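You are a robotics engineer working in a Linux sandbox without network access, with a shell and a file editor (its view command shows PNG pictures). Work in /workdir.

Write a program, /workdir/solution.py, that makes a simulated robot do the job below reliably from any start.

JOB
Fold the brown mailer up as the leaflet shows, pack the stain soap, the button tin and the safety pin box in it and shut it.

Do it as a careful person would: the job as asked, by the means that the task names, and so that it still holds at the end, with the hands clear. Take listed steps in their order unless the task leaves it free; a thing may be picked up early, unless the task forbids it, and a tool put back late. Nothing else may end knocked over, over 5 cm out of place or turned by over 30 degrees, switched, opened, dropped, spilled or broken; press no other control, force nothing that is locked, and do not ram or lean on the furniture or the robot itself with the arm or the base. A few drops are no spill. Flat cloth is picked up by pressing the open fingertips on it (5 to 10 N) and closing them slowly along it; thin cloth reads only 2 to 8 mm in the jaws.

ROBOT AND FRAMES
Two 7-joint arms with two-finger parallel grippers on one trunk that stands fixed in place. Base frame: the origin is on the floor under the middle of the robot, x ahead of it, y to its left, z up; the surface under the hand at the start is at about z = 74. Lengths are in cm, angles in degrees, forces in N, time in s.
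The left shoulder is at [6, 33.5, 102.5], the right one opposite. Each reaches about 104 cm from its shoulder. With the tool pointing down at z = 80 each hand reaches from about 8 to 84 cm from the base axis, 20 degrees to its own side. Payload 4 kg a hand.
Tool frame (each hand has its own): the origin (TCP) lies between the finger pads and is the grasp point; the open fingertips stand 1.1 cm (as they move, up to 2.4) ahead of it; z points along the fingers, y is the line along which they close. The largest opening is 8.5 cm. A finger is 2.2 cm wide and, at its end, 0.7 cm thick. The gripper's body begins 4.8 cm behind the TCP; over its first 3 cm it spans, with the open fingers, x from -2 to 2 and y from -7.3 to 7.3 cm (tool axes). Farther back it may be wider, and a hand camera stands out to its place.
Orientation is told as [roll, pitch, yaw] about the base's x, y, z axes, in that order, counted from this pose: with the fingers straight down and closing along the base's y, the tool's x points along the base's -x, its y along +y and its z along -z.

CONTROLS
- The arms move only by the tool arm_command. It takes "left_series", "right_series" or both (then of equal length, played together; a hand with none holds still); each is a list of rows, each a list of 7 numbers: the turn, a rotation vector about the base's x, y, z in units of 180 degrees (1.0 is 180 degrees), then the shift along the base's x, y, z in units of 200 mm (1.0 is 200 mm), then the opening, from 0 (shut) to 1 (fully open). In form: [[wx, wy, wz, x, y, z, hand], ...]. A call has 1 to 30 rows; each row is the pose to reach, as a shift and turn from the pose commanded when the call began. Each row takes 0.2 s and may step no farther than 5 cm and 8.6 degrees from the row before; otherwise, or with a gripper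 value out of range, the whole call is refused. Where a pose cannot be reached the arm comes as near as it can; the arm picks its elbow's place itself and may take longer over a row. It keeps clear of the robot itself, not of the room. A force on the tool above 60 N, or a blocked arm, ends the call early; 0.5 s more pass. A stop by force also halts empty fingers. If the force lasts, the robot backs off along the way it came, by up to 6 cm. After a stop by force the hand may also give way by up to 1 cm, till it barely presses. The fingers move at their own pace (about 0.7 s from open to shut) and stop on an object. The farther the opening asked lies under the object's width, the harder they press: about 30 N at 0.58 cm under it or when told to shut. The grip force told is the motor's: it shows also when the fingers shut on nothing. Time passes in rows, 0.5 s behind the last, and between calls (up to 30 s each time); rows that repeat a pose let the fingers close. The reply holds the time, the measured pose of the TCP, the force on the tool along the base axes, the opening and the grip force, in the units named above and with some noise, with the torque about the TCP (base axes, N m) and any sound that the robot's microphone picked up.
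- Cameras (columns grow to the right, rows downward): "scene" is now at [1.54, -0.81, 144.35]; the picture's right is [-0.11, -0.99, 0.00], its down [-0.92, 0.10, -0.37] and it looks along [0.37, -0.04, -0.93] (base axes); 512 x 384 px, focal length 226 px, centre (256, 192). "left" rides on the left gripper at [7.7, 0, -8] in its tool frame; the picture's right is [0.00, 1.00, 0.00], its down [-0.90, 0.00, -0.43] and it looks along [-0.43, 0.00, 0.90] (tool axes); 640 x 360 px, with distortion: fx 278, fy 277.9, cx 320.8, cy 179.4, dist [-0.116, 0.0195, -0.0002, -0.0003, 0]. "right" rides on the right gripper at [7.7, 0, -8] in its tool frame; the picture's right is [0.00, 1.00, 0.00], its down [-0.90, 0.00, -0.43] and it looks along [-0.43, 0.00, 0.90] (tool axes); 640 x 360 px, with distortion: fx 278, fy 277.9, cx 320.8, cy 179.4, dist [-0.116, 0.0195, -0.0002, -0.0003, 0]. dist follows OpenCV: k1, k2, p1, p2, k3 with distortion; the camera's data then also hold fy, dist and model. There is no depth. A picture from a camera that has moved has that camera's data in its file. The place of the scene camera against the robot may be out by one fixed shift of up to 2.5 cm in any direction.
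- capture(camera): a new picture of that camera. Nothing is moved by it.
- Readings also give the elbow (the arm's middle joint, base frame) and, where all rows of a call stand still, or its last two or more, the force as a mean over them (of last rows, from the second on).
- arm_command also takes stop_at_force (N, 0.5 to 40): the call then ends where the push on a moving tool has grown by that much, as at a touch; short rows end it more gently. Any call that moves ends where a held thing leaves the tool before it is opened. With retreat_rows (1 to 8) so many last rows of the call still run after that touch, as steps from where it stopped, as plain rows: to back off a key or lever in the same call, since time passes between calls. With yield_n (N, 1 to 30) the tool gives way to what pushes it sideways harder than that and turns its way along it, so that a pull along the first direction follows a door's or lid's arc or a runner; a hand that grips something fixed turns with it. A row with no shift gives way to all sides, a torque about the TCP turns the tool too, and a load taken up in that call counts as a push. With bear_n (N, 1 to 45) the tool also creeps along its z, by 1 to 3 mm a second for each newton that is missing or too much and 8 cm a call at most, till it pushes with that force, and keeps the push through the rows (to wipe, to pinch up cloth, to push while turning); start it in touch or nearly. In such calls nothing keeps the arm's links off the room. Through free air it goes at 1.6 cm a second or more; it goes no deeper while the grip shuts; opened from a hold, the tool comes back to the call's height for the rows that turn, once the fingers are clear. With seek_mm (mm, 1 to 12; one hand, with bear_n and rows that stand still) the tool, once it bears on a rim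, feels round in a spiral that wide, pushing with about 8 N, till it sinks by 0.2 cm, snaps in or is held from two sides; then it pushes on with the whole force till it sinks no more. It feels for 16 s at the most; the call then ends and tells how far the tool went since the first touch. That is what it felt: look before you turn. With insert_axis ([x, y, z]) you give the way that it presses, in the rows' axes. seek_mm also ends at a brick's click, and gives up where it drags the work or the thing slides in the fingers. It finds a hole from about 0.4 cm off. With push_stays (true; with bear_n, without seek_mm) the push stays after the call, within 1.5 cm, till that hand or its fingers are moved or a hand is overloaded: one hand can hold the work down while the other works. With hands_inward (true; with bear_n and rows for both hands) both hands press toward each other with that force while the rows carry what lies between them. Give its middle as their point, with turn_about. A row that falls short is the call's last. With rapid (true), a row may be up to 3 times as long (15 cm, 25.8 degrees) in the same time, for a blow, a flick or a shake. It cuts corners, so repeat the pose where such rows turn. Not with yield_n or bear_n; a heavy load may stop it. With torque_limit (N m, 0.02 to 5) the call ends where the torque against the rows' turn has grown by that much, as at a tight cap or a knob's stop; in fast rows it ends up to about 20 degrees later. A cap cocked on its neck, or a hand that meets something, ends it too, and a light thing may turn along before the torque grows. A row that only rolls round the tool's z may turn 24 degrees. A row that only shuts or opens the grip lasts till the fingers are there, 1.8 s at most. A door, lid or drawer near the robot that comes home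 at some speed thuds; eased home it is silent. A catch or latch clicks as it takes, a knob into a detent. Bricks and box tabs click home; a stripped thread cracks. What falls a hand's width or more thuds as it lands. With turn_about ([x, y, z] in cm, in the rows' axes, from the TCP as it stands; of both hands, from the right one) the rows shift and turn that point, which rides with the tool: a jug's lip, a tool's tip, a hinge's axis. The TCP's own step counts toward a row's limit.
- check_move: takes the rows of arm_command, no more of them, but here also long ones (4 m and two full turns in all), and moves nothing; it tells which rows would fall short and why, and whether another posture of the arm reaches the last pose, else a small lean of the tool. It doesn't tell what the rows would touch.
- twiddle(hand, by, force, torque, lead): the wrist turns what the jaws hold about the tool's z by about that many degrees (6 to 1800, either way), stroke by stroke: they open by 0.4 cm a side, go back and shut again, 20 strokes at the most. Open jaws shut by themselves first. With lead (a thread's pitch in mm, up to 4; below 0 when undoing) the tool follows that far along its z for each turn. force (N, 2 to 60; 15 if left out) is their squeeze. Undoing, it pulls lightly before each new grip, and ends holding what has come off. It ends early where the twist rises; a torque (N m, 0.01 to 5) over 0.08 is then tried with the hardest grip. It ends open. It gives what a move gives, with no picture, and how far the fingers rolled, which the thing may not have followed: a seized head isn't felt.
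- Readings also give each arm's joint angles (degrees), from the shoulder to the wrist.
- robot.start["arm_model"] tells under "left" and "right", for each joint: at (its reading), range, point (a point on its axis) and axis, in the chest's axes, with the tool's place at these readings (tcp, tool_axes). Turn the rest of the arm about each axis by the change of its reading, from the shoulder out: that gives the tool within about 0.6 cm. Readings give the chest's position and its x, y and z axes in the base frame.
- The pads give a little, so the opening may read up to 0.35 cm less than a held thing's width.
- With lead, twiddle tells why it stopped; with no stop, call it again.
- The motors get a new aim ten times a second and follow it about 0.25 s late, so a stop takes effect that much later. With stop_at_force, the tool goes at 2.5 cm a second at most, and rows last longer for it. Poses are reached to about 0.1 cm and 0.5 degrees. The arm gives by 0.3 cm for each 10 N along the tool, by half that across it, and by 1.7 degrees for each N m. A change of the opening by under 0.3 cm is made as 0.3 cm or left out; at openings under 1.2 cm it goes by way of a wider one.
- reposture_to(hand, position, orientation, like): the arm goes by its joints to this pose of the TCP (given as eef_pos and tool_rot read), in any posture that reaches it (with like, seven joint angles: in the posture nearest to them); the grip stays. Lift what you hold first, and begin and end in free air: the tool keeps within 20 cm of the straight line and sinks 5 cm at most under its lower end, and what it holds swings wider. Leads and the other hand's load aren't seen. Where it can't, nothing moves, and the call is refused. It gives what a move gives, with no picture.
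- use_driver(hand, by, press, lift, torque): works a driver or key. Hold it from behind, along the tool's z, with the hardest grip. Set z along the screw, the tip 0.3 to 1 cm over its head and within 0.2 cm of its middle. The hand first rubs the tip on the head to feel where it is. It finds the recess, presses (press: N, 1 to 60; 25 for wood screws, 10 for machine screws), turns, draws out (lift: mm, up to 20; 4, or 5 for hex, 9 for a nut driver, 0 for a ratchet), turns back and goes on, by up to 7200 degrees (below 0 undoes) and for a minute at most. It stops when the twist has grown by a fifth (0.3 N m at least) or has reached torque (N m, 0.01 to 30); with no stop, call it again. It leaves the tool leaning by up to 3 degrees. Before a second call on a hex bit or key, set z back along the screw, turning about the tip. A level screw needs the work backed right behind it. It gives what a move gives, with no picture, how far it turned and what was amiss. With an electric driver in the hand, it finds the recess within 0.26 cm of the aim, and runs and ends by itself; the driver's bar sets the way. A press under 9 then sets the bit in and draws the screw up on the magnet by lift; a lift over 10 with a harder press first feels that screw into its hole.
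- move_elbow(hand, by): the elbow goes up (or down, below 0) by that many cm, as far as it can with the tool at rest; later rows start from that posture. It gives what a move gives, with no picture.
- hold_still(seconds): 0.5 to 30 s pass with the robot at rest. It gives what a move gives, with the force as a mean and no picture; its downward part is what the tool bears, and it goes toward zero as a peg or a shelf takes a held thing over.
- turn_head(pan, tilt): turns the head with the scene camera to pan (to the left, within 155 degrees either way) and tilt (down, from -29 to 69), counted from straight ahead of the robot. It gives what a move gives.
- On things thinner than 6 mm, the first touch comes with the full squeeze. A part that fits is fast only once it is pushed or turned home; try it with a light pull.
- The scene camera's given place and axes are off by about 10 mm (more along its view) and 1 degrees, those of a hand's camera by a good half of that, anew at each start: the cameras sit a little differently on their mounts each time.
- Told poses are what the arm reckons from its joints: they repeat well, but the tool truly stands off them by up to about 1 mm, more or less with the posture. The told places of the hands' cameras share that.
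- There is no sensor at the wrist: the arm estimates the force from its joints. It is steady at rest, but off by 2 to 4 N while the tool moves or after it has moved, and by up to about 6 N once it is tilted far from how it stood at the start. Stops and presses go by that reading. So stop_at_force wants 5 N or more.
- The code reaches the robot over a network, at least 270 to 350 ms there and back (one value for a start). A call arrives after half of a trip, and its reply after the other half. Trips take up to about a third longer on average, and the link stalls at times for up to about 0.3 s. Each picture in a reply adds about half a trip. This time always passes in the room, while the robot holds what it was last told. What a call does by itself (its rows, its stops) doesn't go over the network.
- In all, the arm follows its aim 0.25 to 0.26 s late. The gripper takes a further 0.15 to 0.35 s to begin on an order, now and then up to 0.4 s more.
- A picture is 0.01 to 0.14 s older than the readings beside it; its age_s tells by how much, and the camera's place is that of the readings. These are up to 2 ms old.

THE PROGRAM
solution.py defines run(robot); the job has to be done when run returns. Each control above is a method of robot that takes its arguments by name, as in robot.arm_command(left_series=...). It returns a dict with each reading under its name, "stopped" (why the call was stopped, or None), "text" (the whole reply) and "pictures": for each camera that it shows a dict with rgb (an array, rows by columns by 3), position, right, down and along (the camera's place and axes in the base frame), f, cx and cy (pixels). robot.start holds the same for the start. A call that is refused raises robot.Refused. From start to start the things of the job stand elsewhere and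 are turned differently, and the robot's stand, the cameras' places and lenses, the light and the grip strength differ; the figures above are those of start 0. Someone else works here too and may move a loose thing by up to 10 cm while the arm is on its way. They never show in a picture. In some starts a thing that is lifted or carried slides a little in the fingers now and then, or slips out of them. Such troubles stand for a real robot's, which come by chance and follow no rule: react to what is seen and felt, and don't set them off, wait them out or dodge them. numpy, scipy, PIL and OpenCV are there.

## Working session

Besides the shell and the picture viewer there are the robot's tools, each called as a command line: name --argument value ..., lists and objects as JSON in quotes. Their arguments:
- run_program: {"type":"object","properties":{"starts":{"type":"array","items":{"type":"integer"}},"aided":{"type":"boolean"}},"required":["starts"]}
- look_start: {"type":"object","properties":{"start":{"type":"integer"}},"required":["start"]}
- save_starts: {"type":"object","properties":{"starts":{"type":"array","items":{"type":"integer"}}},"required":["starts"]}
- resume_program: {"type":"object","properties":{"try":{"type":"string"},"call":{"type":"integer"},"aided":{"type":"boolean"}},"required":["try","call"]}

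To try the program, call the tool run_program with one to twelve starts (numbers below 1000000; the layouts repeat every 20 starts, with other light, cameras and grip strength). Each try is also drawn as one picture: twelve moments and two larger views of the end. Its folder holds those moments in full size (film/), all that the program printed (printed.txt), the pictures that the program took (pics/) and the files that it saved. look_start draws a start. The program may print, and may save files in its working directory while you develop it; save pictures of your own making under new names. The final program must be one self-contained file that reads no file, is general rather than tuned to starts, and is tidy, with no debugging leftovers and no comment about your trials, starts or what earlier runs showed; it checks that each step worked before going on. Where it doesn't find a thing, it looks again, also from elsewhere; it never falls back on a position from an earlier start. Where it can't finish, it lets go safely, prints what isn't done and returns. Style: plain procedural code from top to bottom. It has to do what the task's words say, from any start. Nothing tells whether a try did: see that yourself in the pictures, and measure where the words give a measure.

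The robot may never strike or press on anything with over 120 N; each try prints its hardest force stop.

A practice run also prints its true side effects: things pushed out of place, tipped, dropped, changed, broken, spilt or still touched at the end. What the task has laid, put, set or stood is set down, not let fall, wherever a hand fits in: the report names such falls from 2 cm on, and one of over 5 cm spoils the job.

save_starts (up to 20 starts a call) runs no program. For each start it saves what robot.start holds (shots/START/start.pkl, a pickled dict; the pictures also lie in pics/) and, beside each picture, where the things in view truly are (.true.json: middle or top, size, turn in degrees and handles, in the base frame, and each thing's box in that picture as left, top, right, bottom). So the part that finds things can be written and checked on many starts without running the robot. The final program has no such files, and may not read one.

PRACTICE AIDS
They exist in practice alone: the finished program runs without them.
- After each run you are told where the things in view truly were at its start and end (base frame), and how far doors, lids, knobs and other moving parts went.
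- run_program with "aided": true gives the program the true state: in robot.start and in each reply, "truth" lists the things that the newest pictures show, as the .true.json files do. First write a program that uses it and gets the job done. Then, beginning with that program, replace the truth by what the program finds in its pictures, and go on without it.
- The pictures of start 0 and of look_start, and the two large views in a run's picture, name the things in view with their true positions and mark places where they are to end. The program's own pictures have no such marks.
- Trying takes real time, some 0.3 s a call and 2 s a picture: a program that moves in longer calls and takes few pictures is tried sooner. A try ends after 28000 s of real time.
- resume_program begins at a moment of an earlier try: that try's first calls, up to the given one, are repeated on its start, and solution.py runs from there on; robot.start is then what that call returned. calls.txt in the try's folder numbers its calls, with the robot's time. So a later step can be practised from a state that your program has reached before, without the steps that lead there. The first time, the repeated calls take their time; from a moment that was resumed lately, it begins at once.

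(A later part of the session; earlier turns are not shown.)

```bash
cd /workdir && cat src/d_pack.py src/e_run.py
```

```text
# ---------------------------------------------------------------- the goods

GOODS = {'stain soap': (6.2, 3.8, 1.7), 'button tin': (4.8, 4.8, 1.7), 'safety pin box': (5.6, 3.4, 1.6)}
COMPASS = np.array([(cos(angle), sin(angle)) for angle in range(0, 360, 15)])


def is_round(name):
    return GOODS[name][0] == GOODS[name][1]


def good_corners(name, place, inset=0):
    """The upper rim of a thing at a place, which is the x, y and z of its foot and its yaw."""
    length, width, height = GOODS[name]
    rim = COMPASS if is_round(name) else np.array([(1, 1), (1, -1), (-1, -1), (-1, 1)])
    points = np.array([(a * (length / 2 - inset), b * (width / 2 - inset), height) for a, b in rim])
    return points @ turn([0, 0, 1], place[3]).T + place[:3]


def top_face(name, place):
    """What is followed in a picture: the white label of a box, or the red lid of the tin."""
    return good_corners(name, place, 0 if is_round(name) else .32)


def hull_of(mask):
    return cv2.convexHull(cv2.findNonZero(mask.astype(np.uint8)))[:, 0]


def good_outlines(name, view):
    """The hulls of the patches that may be this thing's top face."""
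    red, blue, light = view['tint'][..., 0], view['tint'][..., 2], view['rgb'].min(axis=2)
    colour = {'stain soap': (red < -.08) & (blue < -.25), 'button tin': (red > .25) & (red + np.minimum(blue, .1) > .3) & (blue > -.3),
              'safety pin box': (red < .05) & (blue > .16)}[name] & (view['rgb'].max(axis=2) > 25)
    count, patches = cv2.connectedComponents(cv2.dilate(colour.astype(np.uint8), np.ones((3, 3))))
    sizes, hulls = np.bincount(patches[colour], minlength=count), []
    for k in [k for k in np.argsort(-sizes)[:4] if sizes[k] > 30]:
        hulls.append(hull_of(colour & (patches == k)))
        if not is_round(name):
            within = cv2.fillConvexPoly(np.zeros(light.shape, np.uint8), hulls[-1], 1) > 0
            brightest = within & (light >= np.percentile(light[within], 95))
            white = abs(view['tint'] - np.median(view['tint'][brightest], axis=0)).max(axis=2) < .12
            labels = cv2.connectedComponents((white & (light > .62 * light[brightest].mean())).astype(np.uint8))[1]
            if labels[brightest].any():
                hulls.append(hull_of(labels == np.bincount(labels[brightest])[1:].argmax() + 1))
    return hulls


def fit_good(name, sightings, guess, level=.6, trust=.5):
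    """The place that best matches these pairs of view and hull, and the misfit left, in cm.

    The thing is expected to lie level cm above the table, and trust weighs that against the views.
    """
    def misfit(place):
        gaps = []
        for view, hull in sightings:
            pixels = project(view, model, top_face(name, place))
            scale = np.linalg.norm(place[:3] - view['eye']) / view['f']
            gaps += list(((pixels @ COMPASS.T).max(axis=0) - (hull @ COMPASS.T).max(axis=0) - 1.1) * scale)
        return np.r_[gaps, trust * (place[2] - TABLE - level), 1e-3 * (place[3] - guess[3])]

    found = least_squares(misfit, guess, loss='soft_l1', f_scale=.15, x_scale=(1, 1, 1, 10), ftol=1e-4)
    return found.x, np.sqrt(np.mean(found.fun ** 2))


def spot_good(name, view):
    """Finds a thing in one view and notes its place. Returns the place and the sighting, or None twice."""
    eye, axes, focal = camera(view, model)
    best, least = (None, None), .35
    for hull in good_outlines(name, view):
        rays = np.c_[(hull - np.array(VIEW_SIZE) / 2) / focal, np.ones(len(hull))] @ axes.T
        ground = eye[:2] + rays[:, :2] * (TABLE + 2.3 - eye[2]) / np.minimum(rays[:, 2:], -.05)
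        middle, size, angle = cv2.minAreaRect(ground.astype(np.float32))
        if 2 < min(size) and 3.5 < max(size) < 9:
            place, misfit = fit_good(name, [(view, hull)], vec(*middle, TABLE + .6, angle + 90 * np.argmax(size)))
            if misfit < least and -2.5 < place[2] - TABLE < 5:
                best, least = (place, (view, hull)), misfit
                now['goods'][name] = place
    return best


def spot_among_goods(name):
    view = take_view(RIGHT)
    return {good: spot_good(good, view) for good in GOODS}[name]


def on_mailer(points):
    """Points of the base frame in the mailer's frame."""
    return (points - box_origin()) @ box_axes()


def is_inside(place):
    return bool(np.all(abs(on_mailer(place[:3])[:2]) < (5.6, 8.6)))


def find_good(name):
    """Looks for a thing on the table and in the mailer, from one viewpoint after another."""
    for x, y, yaw in ((15, -30, 0), (14, 0, 0), (26, -20, 0), (27, -30, -180), (15, -20, -90), (20, -45, -30)):
        go(RIGHT, [[vec(now['edge'] + x, model['y'] + y, TABLE + 27), compose(0, 0, yaw), 1]])
        place, _ = spot_among_goods(name)
        if place is not None:
            return place
    raise Stuck(f'the {name} is not to be seen')


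# ---------------------------------------------------------------- packing

# Balls that cover the hand and its wrist: their middles in tool axes, and their radii.
HAND = np.array([(8, 0, -10, 2.5), (5.5, 2.5, -15.5, 3), (5.5, -2.5, -15.5, 3), (-3, 0, -10.5, 3), (0, 0, -31, 5.5),
                 (0, 5, -8, 2.2), (0, -5, -8, 2.2), (0, 4.2, -3, 1.5), (0, -4.2, -3, 1.5)])
SLANT = 18
CARRY_HEIGHT = 4.4
PORCH = -12.5


def path_room(path):
    """The least room on a path of the right hand, in cm: from the mailer, the wall and the joints' limits."""
    angles, card, margins = reading(RIGHT, 'joint angles'), outline_points(model)[0], []
    for pose in plan_rows({RIGHT: path}, 4)[RIGHT]:
        angles = follow(RIGHT, angles, pose)
        balls = pose[0] + HAND[:, :3] @ pose[1].T
        gaps = np.minimum(np.linalg.norm(balls[:, None] - card, axis=2).min(axis=1), now['edge'] + 51 - balls[:, 0])
        margins += [*(gaps - HAND[:, 3]), *(angles - JOINT_RANGE[0]) / 5, *(JOINT_RANGE[1] - angles) / 5]
    return min(margins)


def goods_room(name, points):
    """How far each of these points is from the other goods, seen from above."""
    rims = [good_corners(good, place)[:, :2].astype(np.float32) for good, place in now['goods'].items() if good != name]
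    return np.array([min([9] + [-cv2.pointPolygonTest(rim, (x, y), True) for rim in rims]) for x, y, _ in points])


def grasp_pose(place, yaw, width):
    """The fingertips around a thing and down on what it lies on; the tool slants toward its camera."""
    rotation = turn([0, 0, 1], yaw) @ compose(0, -SLANT, 0)
    return at(*on_mailer(place[:3] + vec(0, 0, PAD_WIDE * sin(SLANT))), rotation, min(1, (width + 1.6) / STROKE))


def way_down(grasp):
    far = drawn_back(grasp, 13)
    return [raised(now[RIGHT], max(0, 22 - fingertip(RIGHT)[2])), raised(far, 10), far]


def best_grasp(name, place):
    """The room, yaw and width of the grasp with most room. A box is taken by its ends only where it must be."""
    grasps = []
    for quarter, yaw in enumerate(np.arange(place[3] % 180 - 360, 60, 30 if is_round(name) else 90)):
        if yaw > -290:
            width = GOODS[name][1 - quarter % 2]
            pose = grasp_pose(place, yaw, width)
            pads = place[:3] + [pose[1] @ (x, (width / 2 + y) * side, 0) for x in (-1, 1) for y in (.8, 1.7) for side in NAME]
            room = min(path_room(way_down(pose) + [pose]), 2 * goods_room(name, pads).min(), 2.5)
            grasps.append((min(room, .3 if width > GOODS[name][1] else 9) - abs(yaw) / 2000, yaw, width))
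    return max(grasps)


def close_in(name, place):
    """Comes down toward a thing until a far and a near view agree on it. Returns the grasp and its width."""
    for _ in range(4):
        (_, yaw, width), sightings = best_grasp(name, place), []
        go(RIGHT, [[*pose[:2], 1] for pose in way_down(grasp_pose(place, yaw, width))])
        for tolerance in (3, 1.2):
            seen, sighting = spot_among_goods(name)
            if seen is None:
                raise Stuck(f'the {name} is out of sight')
            slew = 0 if is_round(name) else (seen[3] - place[3] + 90) % 180 - 90
            moved = np.linalg.norm(seen[:2] - place[:2]) > tolerance or abs(slew) > 8 * tolerance
            place, yaw = seen, yaw + slew
            if moved:
                break
            sightings.append(sighting)
            if len(sightings) == 2:
                return grasp_pose(fit_good(name, sightings, place)[0], yaw, width), width
            go(RIGHT, [[*drawn_back(grasp_pose(place, yaw, width), 5)[:2], 1]])
    raise Stuck(f'the {name} does not stay in one place')


def carry(width, path, **options):
    go(RIGHT, path, loaded=True, **options)
    if not -.5 < reading(RIGHT, 'gripper_width') - width < .4:
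        raise Stuck('the thing is not in the fingers')


def pick(name, place):
    """Feels for what a thing lies on and grips it just above that. Returns the width that is gripped."""
    pose, width = close_in(name, place)
    go(RIGHT, [drawn_back(pose, 3)] * 3)
    go(RIGHT, [drawn_back(pose, -1.2)], speed=.3, stop_at_force=9)
    if (pose[0] - now[RIGHT][0]) @ pose[1][:, 2] > 1:
        raise Stuck('the fingers came down on something')
    go(RIGHT, [drawn_back(now[RIGHT], .45)] * 2)
    grip(RIGHT, 0)
    carry(width, [drawn_back(now[RIGHT], 1)])
    return width


def in_lane(v, z):
    """The slanted tool on its line down into the mailer, which passes under the open lid's flaps."""
    return at(1.8 - z * np.tan(np.radians(SLANT)), v, z, lean(-SLANT, 0, 0))


def way_to_porch(name, lane):
    """A low path for the held thing to the front of the mailer that passes beside the other goods, not over them."""
    slanted, (u, v, _), held = lean(-SLANT, 0, 0), fingertip(RIGHT), now[RIGHT][1]
    porch = at(PORCH, lane, CARRY_HEIGHT, slanted)
    if abs(v) < 9 and abs(u) < 6:
        return [drawn_back(now[RIGHT], 8), in_lane(v, 9.5), at(PORCH, v, 9.5, slanted), porch]
    lift = at(u, v, CARRY_HEIGHT, held)
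    ways = [[lift, at(u + step * cos(angle), v + step * sin(angle), CARRY_HEIGHT, rotation),
             at(PORCH, corner, CARRY_HEIGHT, slanted), porch]
            for step, angle in ((0, 0), (8, 0), (8, 45), (8, 90), (8, 135), (8, 180), (14, 180))
            for rotation in (held, slanted) for corner in (max(v, -16), lane)]

    def score(way):
        track = np.array(through([pose[0] + 1.7 * pose[1][:, 2] for pose in way], 8))
        beside_mailer = np.linalg.norm(np.maximum(abs(on_mailer(track)[:, :2]) - (5.8, 9.5), 0), axis=1)
        room = min(path_room(way), beside_mailer[16:].min() - 4, track[:, 0].min() - now['edge'] - 1.5, 1.5)
        return (3 * room + np.minimum(goods_room(name, track), 5).mean() + np.minimum(beside_mailer, 6).mean()
                - .01 * np.linalg.norm(np.diff(track, axis=0), axis=1).sum())

    return max(ways, key=score)


def set_down():
    """Lowers what the right hand holds until it lands, lets go of it and draws back."""
    go(RIGHT, [raised(now[RIGHT], .2 - fingertip(RIGHT)[2])], speed=.3, stop_at_force=7)
    grip(RIGHT, min(STROKE, reading(RIGHT, 'gripper_width') + .9))
    go(RIGHT, [drawn_back(now[RIGHT], 12)])


def fetch(name, place, lane):
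    """Brings a thing into the mailer. One that was taken by its ends is first laid down and taken anew."""
    width = pick(name, place)
    carry(width, way_to_porch(name, lane), speed=3)
    if width > GOODS[name][1]:
        set_down()
        return fetch(name, find_good(name), lane)
    if not locate([take_view(LEFT), take_view(RIGHT)]):
        raise Stuck('the mailer is not to be seen')
    carry(width, [at(PORCH, lane, 9.5, lean(-SLANT, 0, 0)), in_lane(lane, 9.5), in_lane(lane, 3)])
    set_down()


def look_inside(name):
    """Finds the mailer and a thing on its floor. Returns the thing's corners in the mailer's frame."""
    go(RIGHT, [at(-4.5, 0, 16, lean(0, 0, 0), 1)])
    view = take_view(RIGHT)
    locate([take_view(LEFT), view])
    place, sighting = spot_good(name, view)
    if place is None or not is_inside(place):
        raise Stuck(f'the {name} is not in the mailer')
    return on_mailer(good_corners(name, fit_good(name, [sighting], place, CARD, 5)[0]))


def nudge(corners, side):
    """Pushes a thing along the floor to one end of the mailer, with the shut fingers."""
    u, reach = corners[:, 0].mean(), corners[:, 1] * side

    def beside(gap, z):
        return at(u + .3 - z * np.tan(np.radians(SLANT)), (reach.min() - PAD_THICK - gap) * side, z, lean(-SLANT, 0, 0))

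    way = 7 - reach.max()
    go(RIGHT, [beside(.7, 12)] * 3 + [beside(.7, .9)], speed=3)
    go(RIGHT, [beside(-way, .9)] * 2 + [beside(.5 - way, .9)], speed=.5)
    go(RIGHT, [beside(.5 - way, 12)])


def lies_well(name, corners):
    """Whether a thing lies square in the mailer and behind the way of the tuck."""
    return corners[:, 0].min() > -3.3 and np.ptp(corners[:, 1]) < GOODS[name][1] + 1.5


def pack(name, lane, side):
    """Sets a thing down in the mailer at v = lane and, unless side is 0, pushes it on to that end."""
    ready((230, 5), (0, 15))
    place = find_good(name)
    if not is_inside(place):
        fetch(name, place, lane)
    corners = look_inside(name)
    if not lies_well(name, corners) and best_grasp(name, now['goods'][name])[0] > 0:
        fetch(name, now['goods'][name], lane)
        corners = look_inside(name)
    for _ in range(2):
        if side and (corners[:, 1] * side).max() < 6.8:
            nudge(corners, side)
            corners = look_inside(name)
    go(RIGHT, [at(-5, -20, 21, lean(0, 0, 0), 1)])
    return True


# ---------------------------------------------------------------- shutting

def lid_point(name, lid, tuck, u, gap=0):
    return outside(name, {'back': 90.5, 'lid': lid, 'tuck': tuck}, u, 0, gap)[0]


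def hold_tray():
    """Presses on the left wall's top with both fingertips, clear of the lid's way."""
    def above(v, z):
        return at(-2.2, v, z, lean(0, 20, 270), .45)

    go(LEFT, [above(14, 19), above(10.4, 11)] + [above(9.85, 7.8)] * 3)
    go(LEFT, [above(9.85, 5.9)] * 3, speed=.4)


def crease_lid():
    """Pushes the lid most of the way over from behind, after which it rests half shut."""
    rotation = lean(0, -20, -270)

    def pushing(lid, gap=0):
        return upon(*(lid_point('lid', lid, 0, 21.4, gap) + vec(PAD_THICK, 0, 0)), rotation)

    start = model['lid'] - 4
    u = lid_point('lid', start, 0, 22.9, 3)[0]
    go(RIGHT, [at(u, -20, 20, rotation), pushing(start, 2.5)]
       + [pushing(lid) for lid in np.arange(start, 72, 2)] + [pushing(72)] * 2
       + [pushing(lid) for lid in range(70, 30, -8)] + [pushing(34, 3)])


def clasping_lid(lid, tuck, upright=0, height=0):
    """One fingertip on the lid's back and the other on the tuck's face; upright turns the tool to the vertical."""
    back = lid_point('lid', lid, tuck, 18.4)
    span = back - lid_point('tuck', lid, tuck, 26.2)
    tilt = np.degrees(np.arctan2(-span[2], span[0])) * (1 - upright)
    width = np.linalg.norm(span) * (1 - upright) + 6 * upright
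    middle = back - vec(cos(tilt), 0, -sin(tilt)) * width / 2
    return at(*(middle + vec(0, 0, height)), lean(tilt, 0, -270), width / STROKE)


def shut():
    now['creases'] = 'lid',
    ready((270, 10), (-270, -25))
    hold_tray()
    if model['lid'] < 30:
        crease_lid()
    else:
        go(RIGHT, [at(-3, -10, 22, lean(0, 0, -270))])
    go(RIGHT, [clasping_lid(46, 70, 0, 6)] + [clasping_lid(46, 70, 0, 3)] * 2)
    go(RIGHT, [clasping_lid(46, 70), clasping_lid(48, 74)], speed=1)
    keys = (48, 74), (55, 120), (62, 122), (68, 118)
    for leg in zip(keys, keys[1:]):
        go(RIGHT, [clasping_lid(*key) for key in through(leg, 8)] + [clasping_lid(*leg[1])])
        if reading(RIGHT, 'wrist_force')[2] > 12:
            raise Stuck('the lid jams')
    go(RIGHT, [clasping_lid(68 + 5 * share, 118, share) for share in np.linspace(0, 1, 9)])
    go(RIGHT, [clasping_lid(lid, 118, 1) for lid in range(73, 93)])
    wait(8)
    lift_off(RIGHT, 14)
    go(LEFT, [drawn_back(now[LEFT], 10)])
    rest(LEFT)
    model.update({'lid': 89, 'tuck': 90, ('wing', LEFT): 90, ('wing', RIGHT): 90})
    look()
    return model['lid'] > 82


# ---------------------------------------------------------------- the job

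def let_go():
    """Opens the fingers a little and draws both hands back and up, out of the work."""
    if now['task'].startswith('packing') and reading(RIGHT, 'gripper_width') > 3 and now[RIGHT][2] == 0:
        set_down()
    for side in NAME:
        now[side] = [*measured(side), min(1, float(reading(side, 'gripper_width')) / STROKE + .2)]
        try:
            go(side, [now[side]] * 4)
            height = fingertip(side)[2]
            if height < 18:
                go(side, [drawn_back(now[side], 6)], speed=2)
                go(side, [raised(now[side], max(0, 20 - fingertip(side)[2]))])
        except Stuck:
            pass


def attempt(task, step, *arguments):
    """Runs a step until its own check passes."""
    now.update(task=task, creases=())
    for _ in range(4):
        try:
            if step(*arguments):
                return
        except Stuck as trouble:
            print(f'{task}: {trouble}')
            let_go()
            rest(LEFT, RIGHT)
            look()
    raise Stuck('it failed four times')


def begin(robot):
    now.clear()
    now.update(robot=robot, reply=robot.start, task='finding the mailer', creases=(), goods={})
    model.clear()
    model.update(dict.fromkeys(PANELS, 0), x=40, y=15, yaw=0)
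    for side in NAME:
        now[side] = [*measured(side), 1]


def steps():
    return [('lifting the lid', start_lid),
            ('creasing the front wall', start_front),
            ('folding the back wall', fold_back),
            ('folding the front wall', fold_front),
            ('folding the left ears', fold_ears, LEFT),
            ('folding the right ears', fold_ears, RIGHT),
            ('raising the right wall', raise_side, RIGHT),
            ('raising the left wall', raise_side, LEFT),
            ('rolling the right wall', roll_side, RIGHT),
            ('rolling the left wall', roll_side, LEFT),
            ('moving the tray', bring_tray),
            ('bending the tuck', bend_tuck),
            ('bending the right wing', bend_wing, RIGHT),
            ('bending the left wing', bend_wing, LEFT),
            ('packing the stain soap', pack, 'stain soap', -2.6, RIGHT),
            ('packing the button tin', pack, 'button tin', 2.2, LEFT),
            ('packing the safety pin box', pack, 'safety pin box', -.5, 0),
            ('shutting the lid', shut)]


def run(robot):
    begin(robot)
    try:
        survey()
        for step in steps():
            attempt(*step)
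    except (Stuck, robot.Refused) as trouble:
        let_go()
        print(f"Not done, from {now['task']} on: {trouble}")
```

```bash
cd /workdir && cat dev/dbg.py dev/x.py dev/ed.py mk.sh res.sh; ls dev; cat dev/once.py
```

```text
# ================================================================ DEBUG
import pickle, base64, time as _time, traceback
np.set_printoptions(precision=2, suppress=True, linewidth=200)
_print, _log = print, open('log.txt', 'w')
def print(*a):
    _print(*a, file=_log, flush=True); s = ' '.join(map(str, a))
    if DBG.get('loud') or s.startswith(('Not done', 'end', 'Traceback')) or s.startswith(now['task'] + ':'): _print(s[:1500 if s[0] == 'T' else 170])
DBG = {'n': 0, 'truth': {}, 'resume': None, 'quiet': False}
SH = {'front wall': 'front', 'back wall': 'back', 'lid': 'lid', 'tuck flap': 'tuck'}
for _s, _a in NAME.items():
    for _b, _c in (('front ear', 'front ear'), ('back ear', 'back ear'), ('outer wall', 'outer'), ('wall top', 'top'), ('inner wall', 'inner'), ('lid wing', 'wing')):
        SH[_a + ' ' + _b] = (_c, _s)
def _short(k): return k[0].upper() if isinstance(k, str) else ('l' if k[1] > 0 else 'r') + ''.join(w[0] for w in k[0].split())
class Proxy:
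    def __init__(s, r): s.r = r; s.Refused = r.Refused; s.start = dict(r.start)
    def __getattr__(s, name):
        def call(**k):
            DBG['n'] += 1
            rep = getattr(s.r, name)(**k)
            for t in rep.get('truth') or []:
                DBG['truth'][t['name'].replace('brown mailer ', '')] = t
            txt = rep.get('text', '')
            if name == 'arm_command' and (rep.get('stopped') or 'heard' in txt or 'out of reach' in txt) and ('left the tool' not in str(rep.get('stopped')) or 'pack' in now['task']) and ('as much as' not in str(rep.get('stopped')) or 'heard' in txt):
                h = [l for l in txt.split('\n') if 'heard' in l or 'out of reach' in l]
                print(f"   [{DBG['n']}] {str(rep.get('stopped'))[:110]} {' '.join(h)[:160]}")
            if name == 'arm_command' and DBG.get('v'):
                now['reply'] = rep
                hs = [h for h in NAME if NAME[h] + '_series' in k or np.linalg.norm(reading(h, 'wrist_force')) > 6]
                x = ''
                if DBG['v'] > 1 and min(fingertip(h)[2] for h in hs) < 14:
                    DBG['n'] += 1; T = {t['name'].replace('brown mailer ', ''): t for t in s.r.capture(camera='scene')['truth']}
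                    x = ' '.join(f"{_short(SH[k])}={T[k]['now']:.0f}" for k in SH if k in T and abs(T[k]['now'] - DBG.get(('v', k), 0)) > .6)
                    DBG.update({('v', k): T[k]['now'] for k in SH if k in T})
                    m = T.get('brown mailer')
                    if m: x += f" box{(box_axes().T @ (vec(*m['centre']) - box_origin()))[:2].round(1)}{m['yaw'] + 90 - model['yaw']:.0f}"
                print(f"    {DBG['n']} " + ' '.join(f"{NAME[h][0]}{fingertip(h).round(2)}F{(box_axes().T @ reading(h, 'wrist_force')).round().astype(int)}" + (f"q{reading(h, 'joint angles').round().astype(int)}" if DBG.get('q') else '') for h in hs), x)
            return rep
        return call
def report(tag=''):
    T = DBG['truth']; m = T.get('brown mailer')
    s = ' '.join(f"{_short(SH[k])}={T[k]['now']:.0f}" + (f"({model[SH[k]]:.0f})" if abs(T[k]['now'] - model[SH[k]]) > 4 else '')
                 for k in SH if k in T and (abs(T[k]['now'] - DBG.get(('was', k), 0)) > 2.5 or abs(T[k]['now'] - model[SH[k]]) > 8))
    for k in SH:
        if k in T and abs(T[k]['now'] - DBG.get(('was', k), 0)) > 2.5: DBG['was', k] = T[k]['now']
    s += ' |' + ''.join(f" {_short(k)}{model[k]:.0f}" for k in SH.values() if abs(model[k] - DBG.get(('m', k), 0)) > 1.5)
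    DBG.update({('m', k): model[k] for k in SH.values() if abs(model[k] - DBG.get(('m', k), 0)) > 1.5})
    if 0: s = ' '.join(f"{_short(k)}={model[k]:.0f}" for k in SH.values() if abs(model[k]) > 2)
    e = f" err {model['x'] - m['centre'][0]:.2f} {model['y'] - m['centre'][1]:.2f} {(model['yaw'] - m['yaw'] - 90 + 180) % 360 - 180:.1f}" if m else ''
    print(f"  {tag}[{DBG['n']}] {model['x']:.1f} {model['y']:.1f} {model['yaw']:.1f}{e} sh{DBG.get('share', 0):.2f} {s}")
def peek(tag, *cams):
    DBG['truth'] = {}
    for c in cams or ('scene',): now['robot'].capture(camera=c)
    report(tag + ' ')
    print('     ' + ' '.join(f"{NAME[h][0]}{fingertip(h)} F{(box_axes().T @ reading(h, 'wrist_force')).round()} w{reading(h, 'gripper_width')}" for h in NAME))
_look, _fit, _attempt, _survey, _begin = look, fit, attempt, survey, begin
def fit(*a):
    r = _fit(*a); DBG['share'] = r[1]; return r
def look(*a):
    DBG['truth'] = {}
    try: _look(*a)
    finally: report()
def survey():
    if DBG['resume']: return
    _survey(); report('survey '); print('  edge', now['edge'])
def begin(robot):
    _begin(Proxy(robot))
    if DBG['resume']:
        m, n, DBG['n'], DBG['first'], now['robot'].start['arm_model'] = pickle.loads(base64.b64decode(DBG['resume']))
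        model.update(m); now.update(n)
        for h in NAME: now[h] = [*measured(h), n[h][2]] if np.linalg.norm(measured(h)[0] - n[h][0]) > .5 else n[h]
class Halt(BaseException): pass
def attempt(task, *a):
    if DBG.get('first'):
        if task != DBG['first']: return
        DBG['first'] = None
    if task == DBG.get('last'): raise Halt()
    if task in DBG.get('vs', {}): DBG['v'] = DBG['vs'][task]
    print(f"{task} @{DBG['n']} t={now['reply']['time_s']:.0f}")
    pickle.dump((model, {k: v for k, v in now.items() if k not in ('robot', 'reply')}, DBG['n'], task, now['robot'].start['arm_model']), open(f"state_{DBG['n']}.pkl", 'wb'))
    return _attempt(task, *a)
_run = run
def run(robot):
    try: _run(robot)
    except Halt: pickle.dump((model, {k: v for k, v in now.items() if k not in ('robot', 'reply')}, DBG['n'], DBG.get('last'), now['robot'].start['arm_model']), open(f"state_{DBG['n']}.pkl", 'wb'))
    except Exception: print(traceback.format_exc()[-1500:])
    print(f"end @{DBG['n']} t={now['reply']['time_s']:.0f}")
_spot = spot_good
def spot_good(name, view):
    p, s = _spot(name, view); t = DBG['truth'].get(name)
    if name not in now['task']: return p, s
    if p is not None and t and np.linalg.norm(p[:2] - t['centre'][:2]) < .7 and not is_inside(p): return p, s
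    if p is None: print(f"   [{DBG['n']}] {name}: none", t and t['centre'])
    else: print(f"   [{DBG['n']}] {name}: {p} mis {fit_good(name, [s], p)[1]:.2f}" + (f" err {p[:3] - [*t['centre'][:2], t['foot_top_z'][0]]} {(p[3] - t['yaw'] + 90) % 180 - 90:.0f} tilt {t['tilt']}" if t else '') + (f" box {on_mailer(p[:3])}" if is_inside(p) else ''))
    return p, s
def tr():
    T = {t['name'].replace('brown mailer ', ''): t for t in now['robot'].capture(camera='scene').get('truth') or []}
    return T
def trs(*names):
    T = tr(); m = T.get('brown mailer'); inv = {v: k for k, v in SH.items()}
    return ' '.join(f"{_short(n)}={T[inv[n]]['now']:.1f}" if inv[n] in T else f"{_short(n)}=?" for n in names) + (f" box{(box_axes().T @ (vec(*m['centre']) - box_origin()))[:2].round(1)}{(m['yaw'] + 90 - model['yaw'] + 180) % 360 - 180:.0f}" if m else '')
def fs(h): return f"{NAME[h][0]}{fingertip(h).round(2)}F{(box_axes().T @ reading(h, 'wrist_force')).round().astype(int)}"
DBG.update(vs={'lifting the lid': 2, 'rolling the right wall': 1})
import re
A,B,C,D,E=['/workdir/src/'+n for n in('a_base.py','b_see.py','c_fold.py','d_pack.py','e_run.py')]
def sub(f,a,b,n=1):
    s=open(f).read(); assert s.count(a)==n,(f,a,s.count(a)); open(f,'w').write(s.replace(a,b))
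def fn(f,name,new):
    """replace top-level function"""
    s=open(f).read(); m=re.search(r'^def '+name+r'\(.*?(?=^\S|\Z)(?<=\n)',s[:],re.S|re.M)
    i=s.index('def '+name+'(') if s.startswith('def '+name+'(') else s.index('\ndef '+name+'(')+1
    m=re.compile(r'\n(?=\S)').search(s,i); j=m.end() if m else len(s)
    open(f,'w').write(s[:i]+(new.strip('\n')+'\n'+('\n\n' if m else '') if new.strip() else '')+s[j:])
#!/bin/sh
# ./mk.sh [extra files] -> sol.py (final program) and solution.py (with extras appended)
cat src/[a-e]_*.py > sol.py; cat sol.py "$@" > solution.py; python3 -m py_compile solution.py
#!/bin/sh
# ./res.sh <run number> <call> [extra files] : build solution.py that resumes from a saved state
f=$(find runs/$1_start* -name "state_$2.pkl" | head -1); r=$1; shift; shift
python3 -c "import base64,sys; print('DBG[\"resume\"] =', base64.b64encode(open('$f','rb').read()))" > dev/_state.py
./mk.sh dev/dbg.py dev/_state.py "$@"; echo $f
_state.py
arm.py
dbg.py
e1.py
e10.py
e11.py
e12.py
e13.py
e14.py
e15.py
e16.py
e17.py
e18.py
e19.py
e2.py
e20.py
e21.py
e22.py
e23.py
e24.py
e25.py
e26.py
e27.py
e28.py
e29.py
e3.py
e30.py
e31.py
e32.py
e33.py
e34.py
e4.py
e5.py
e6.py
e7.py
e8.py
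e9.py
ed.py
geo.py
gt.py
gv.py
kin.py
lay.pkl
lay.py
lib.py
lib2.py
mock.py
mock_more.py
once.py
ov.py
sc.py
scan.py
scan2.py
st.py
trace.py
vis.py
x.py
def attempt(t, f, *a):
    if DBG.get('first'):
        if t != DBG['first']: return
        DBG['first'] = None
    if t == DBG.get('last'): raise Halt()
    print(f"{t} @{DBG['n']} t={now['reply']['time_s']:.0f}"); now['task'] = t
    pickle.dump((model, {k: v for k, v in now.items() if k not in ('robot', 'reply')}, DBG['n'], t, now['robot'].start['arm_model']), open(f"state_{DBG['n']}.pkl", 'wb'))
    try: ok = f(*a)
    except Stuck as e: print('STUCK', e); raise Halt()
    if not ok: print('FAILED'); raise Halt()
```

```bash
cd /workdir && ls runs | tail -12; grep -n "raising" runs/078_start26/log.txt; sed -n '/raising the left/,$p' runs/078_start26/log.txt | head -90
```

```text
076_start34
077_start20
077_start29
077_start34
078_start20
078_start24
078_start26
078_start29
078_start31
078_start32
078_start34
078_start37
137:raising the right wall @268 t=591
158:raising the left wall @306 t=662
221:Not done, from raising the left wall on: it failed four times
raising the left wall @306 t=662
    307 l[-0.03 21.96 21.03]F[ 2 -1 -1] r[ -0.   -22.08  21.03]F[0 1 0] 
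    311 r[-0.48 -2.74  2.5 ]F[0 0 1] ro=36 rt=36 box[-0. -0.]0
    313 r[-0.46 -2.42  0.6 ]F[ 0 -3 14]  box[ 0.1 -0. ]0
    315 r[-0.46 -2.42  0.59]F[-1 -4 18]  box[ 0.1 -0. ]0
    317 r[-0.46 -2.38  0.58]F[-2 -5 21]  box[ 0.1 -0. ]0
    319 l[-0.08 24.35  2.28]F[ 1 -1  2] r[-0.45 -2.38  0.58]F[-2 -5 21]  box[ 0.1 -0. ]0
    321 l[-0.05 24.38  0.04]F[-2 -1  7] r[-0.45 -2.42  0.56]F[-2 -6 21]  box[ 0.1 -0. ]0
    323 l[-0.09 24.36  0.05]F[ 0 -1  1] r[-0.44 -2.43  0.55]F[-2 -6 21]  box[ 0.1 -0. ]0
    325 l[-0.06 23.51  0.05]F[1 7 0] r[-0.43 -2.42  0.55]F[-2 -6 21]  box[ 0.1 -0. ]0
    327 l[-0.05 24.47  0.04]F[1 0 1] r[-0.42 -2.45  0.53]F[-1 -6 20] li=1 box[ 0.1 -0. ]-1
    329 l[-0.07 21.59  5.74]F[0 6 1] r[-0.39 -2.5   0.5 ]F[-1 -7 20] lo=11 lt=21 li=14 box[0.1 0.1]-1
    331 l[-0.05 21.47  5.94]F[1 5 0] r[-0.38 -2.51  0.47]F[-1 -7 20] lt=22 box[0.1 0.1]-1
    333 l[-0.03 24.32  0.02]F[2 0 3] r[-0.37 -2.54  0.44]F[-1 -7 20] lo=0 lt=8 li=1 box[0.2 0.1]-1
    335 l[ 0.03 23.45  4.04]F[2 0 1] r[-0.23 -2.46  0.08]F[ 1 -6 14] lt=39 ro=35 box[0.3 0.6]-1
    337 l[ 0.09 18.18  1.29]F[-1  1  0] lt=43 li=-0 ro=34 box[ 0.4 -0.4]-1
    339 l[-0.02 17.57  1.12]F[-2  4  3] lt=41 li=1 ro=33 box[ 0.5 -1.1]0
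    340 l[-0.08 22.01 18.99]F[ 0 -1  0] 
    341 l[ 0.06 21.97 19.75]F[2 0 1] 
    342 r[-0.11 -2.37 17.89]F[1 0 2] 
    343 r[  0.23 -21.86  20.76]F[ 1  2 -1] 
  [345] 43.7 27.6 -1.0 err -0.04 0.11 -0.0 sh0.94 lt=43(37) ro=33 | lo7 lt37 li6 ro34
    346 l[-0.01 22.01 21.02]F[ 1 -1  1] r[  0.33 -21.95  22.04]F[2 0 0] 
    349 r[-0.18 -2.58  3.52]F[1 0 1]  box[ 0.  -0.1]0
    351 r[-0.14 -2.34  0.67]F[1 0 4] lo=6 box[ 0.  -0.1]0
    353 r[-0.15 -2.32  0.62]F[ 0 -3 11]  box[ 0.  -0.1]0
    355 r[-0.15 -2.37  0.58]F[-1 -5 16]  box[ 0.  -0.1]0
    357 r[-0.15 -2.34  0.57]F[-2 -6 20]  box[ 0.  -0.1]0
    359 l[-0.04 23.97  5.31]F[3 0 2] r[-0.14 -2.32  0.58]F[-2 -6 20] lt=43 li=-0 box[ 0.  -0.1]0
    361 l[-0.04 17.31  0.97]F[-2  2  0] r[-0.13 -2.33  0.57]F[-2 -6 19]  box[ 0. -0.]0
    363 l[-0.07 22.03 19.06]F[ 2  1 -1] r[-0.09 -2.55  0.43]F[-1 -7 18] lo=7 box[0.  0.2]0
    365 l[-0.03 21.98 19.71]F[ 1 -2 -1] r[-0.   -2.47  0.09]F[ 1 -6 13]  box[0.1 0.5]-1
    366 r[-0.25 -2.42 17.38]F[2 1 0] 
    367 r[  0.23 -21.89  20.76]F[2 1 0] 
  [369] 43.8 28.1 -1.2 err -0.03 0.11 0.8 sh0.94 lo=7 lt=47(43) | lfe81 lt43 ri2
    370 l[-0.02 22.03 21.  ]F[2 0 1] r[  0.39 -21.89  22.02]F[ 0 -1  0] 
    373 r[-0.17 -2.65  3.46]F[1 1 0]  box[ 0.  -0.1]-1
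    375 r[-0.18 -2.4   0.66]F[ 1 -1  3]  box[ 0.  -0.1]-1
    377 r[-0.18 -2.38  0.61]F[-1 -4 11]  box[ 0. -0.]-1
    379 r[-0.16 -2.33  0.62]F[-2 -6 16]  box[ 0. -0.]-1
    381 r[-0.16 -2.33  0.62]F[-2 -6 19]  box[ 0. -0.]-1
    383 l[-0.07 23.95  5.26]F[1 0 1] r[-0.16 -2.32  0.62]F[-2 -6 18] lt=47 box[ 0. -0.]-1
    385 l[-0.   17.32  0.96]F[-3  1  0] r[-0.15 -2.3   0.62]F[-2 -6 19]  box[ 0. -0.]-1
    387 l[-0.02 21.97 18.96]F[2 0 3] r[-0.13 -2.31  0.61]F[-2 -6 19]  box[ 0. -0.]-1
    389 l[-0.05 22.01 19.76]F[ 2 -1  0] r[-0.12 -2.32  0.59]F[-2 -6 19]  box[ 0. -0.]-1
    390 r[-0.23 -2.33 17.37]F[0 0 1] 
    391 r[  0.29 -21.86  20.81]F[1 1 0] 
  [393] 43.8 28.2 -1.3 err 0.01 0.08 0.7 sh0.94  | rbe81
    394 l[-0.01 22.02 20.95]F[3 0 1] r[  0.32 -21.86  21.97]F[1 1 0] 
    398 r[-0.47 -2.7   2.46]F[ 2 -1  1]  box[-0.  -0.1]-1
    400 r[-0.48 -2.42  0.59]F[-1 -4 15]  box[-0.  -0.1]-1
    402 r[-0.48 -2.4   0.58]F[-1 -5 19]  box[-0.  -0.1]-1
    404 r[-0.47 -2.39  0.58]F[-3 -6 22]  box[-0.  -0.1]-1
    406 l[-0.02 24.05  5.31]F[0 0 3] r[-0.47 -2.4   0.57]F[-3 -6 22] lt=48 box[-0.  -0.1]-1
    408 l[ 0.01 17.35  0.97]F[-2  2  1] r[-0.46 -2.42  0.55]F[-3 -7 22]  box[-0.  -0.1]-1
    410 l[-0.05 22.06 19.03]F[ 1 -1  0] r[-0.39 -2.52  0.47]F[-2 -7 20]  box[0.1 0.2]-1
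    412 l[-0.07 22.02 19.71]F[3 1 1] r[-0.23 -2.46  0.09]F[ 0 -5 14]  box[0.2 0.5]-1
    414 r[-0.51 -2.45  6.57]F[ 1  0 -1]  box[0.2 0.5]-1
    415 r[-0.48 -2.49 16.98]F[0 0 0] 
    416 r[  0.04 -21.98  19.74]F[1 2 0] 
  [418] 44.0 28.7 -1.5 err 0.02 0.04 0.5 sh0.94  |
    419 l[-0.34 21.46 20.96]F[3 2 1] 
    420 r[ -0.06 -22.55  21.02]F[1 2 0] 
Not done, from raising the left wall on: it failed four times
end @420 t=898
```

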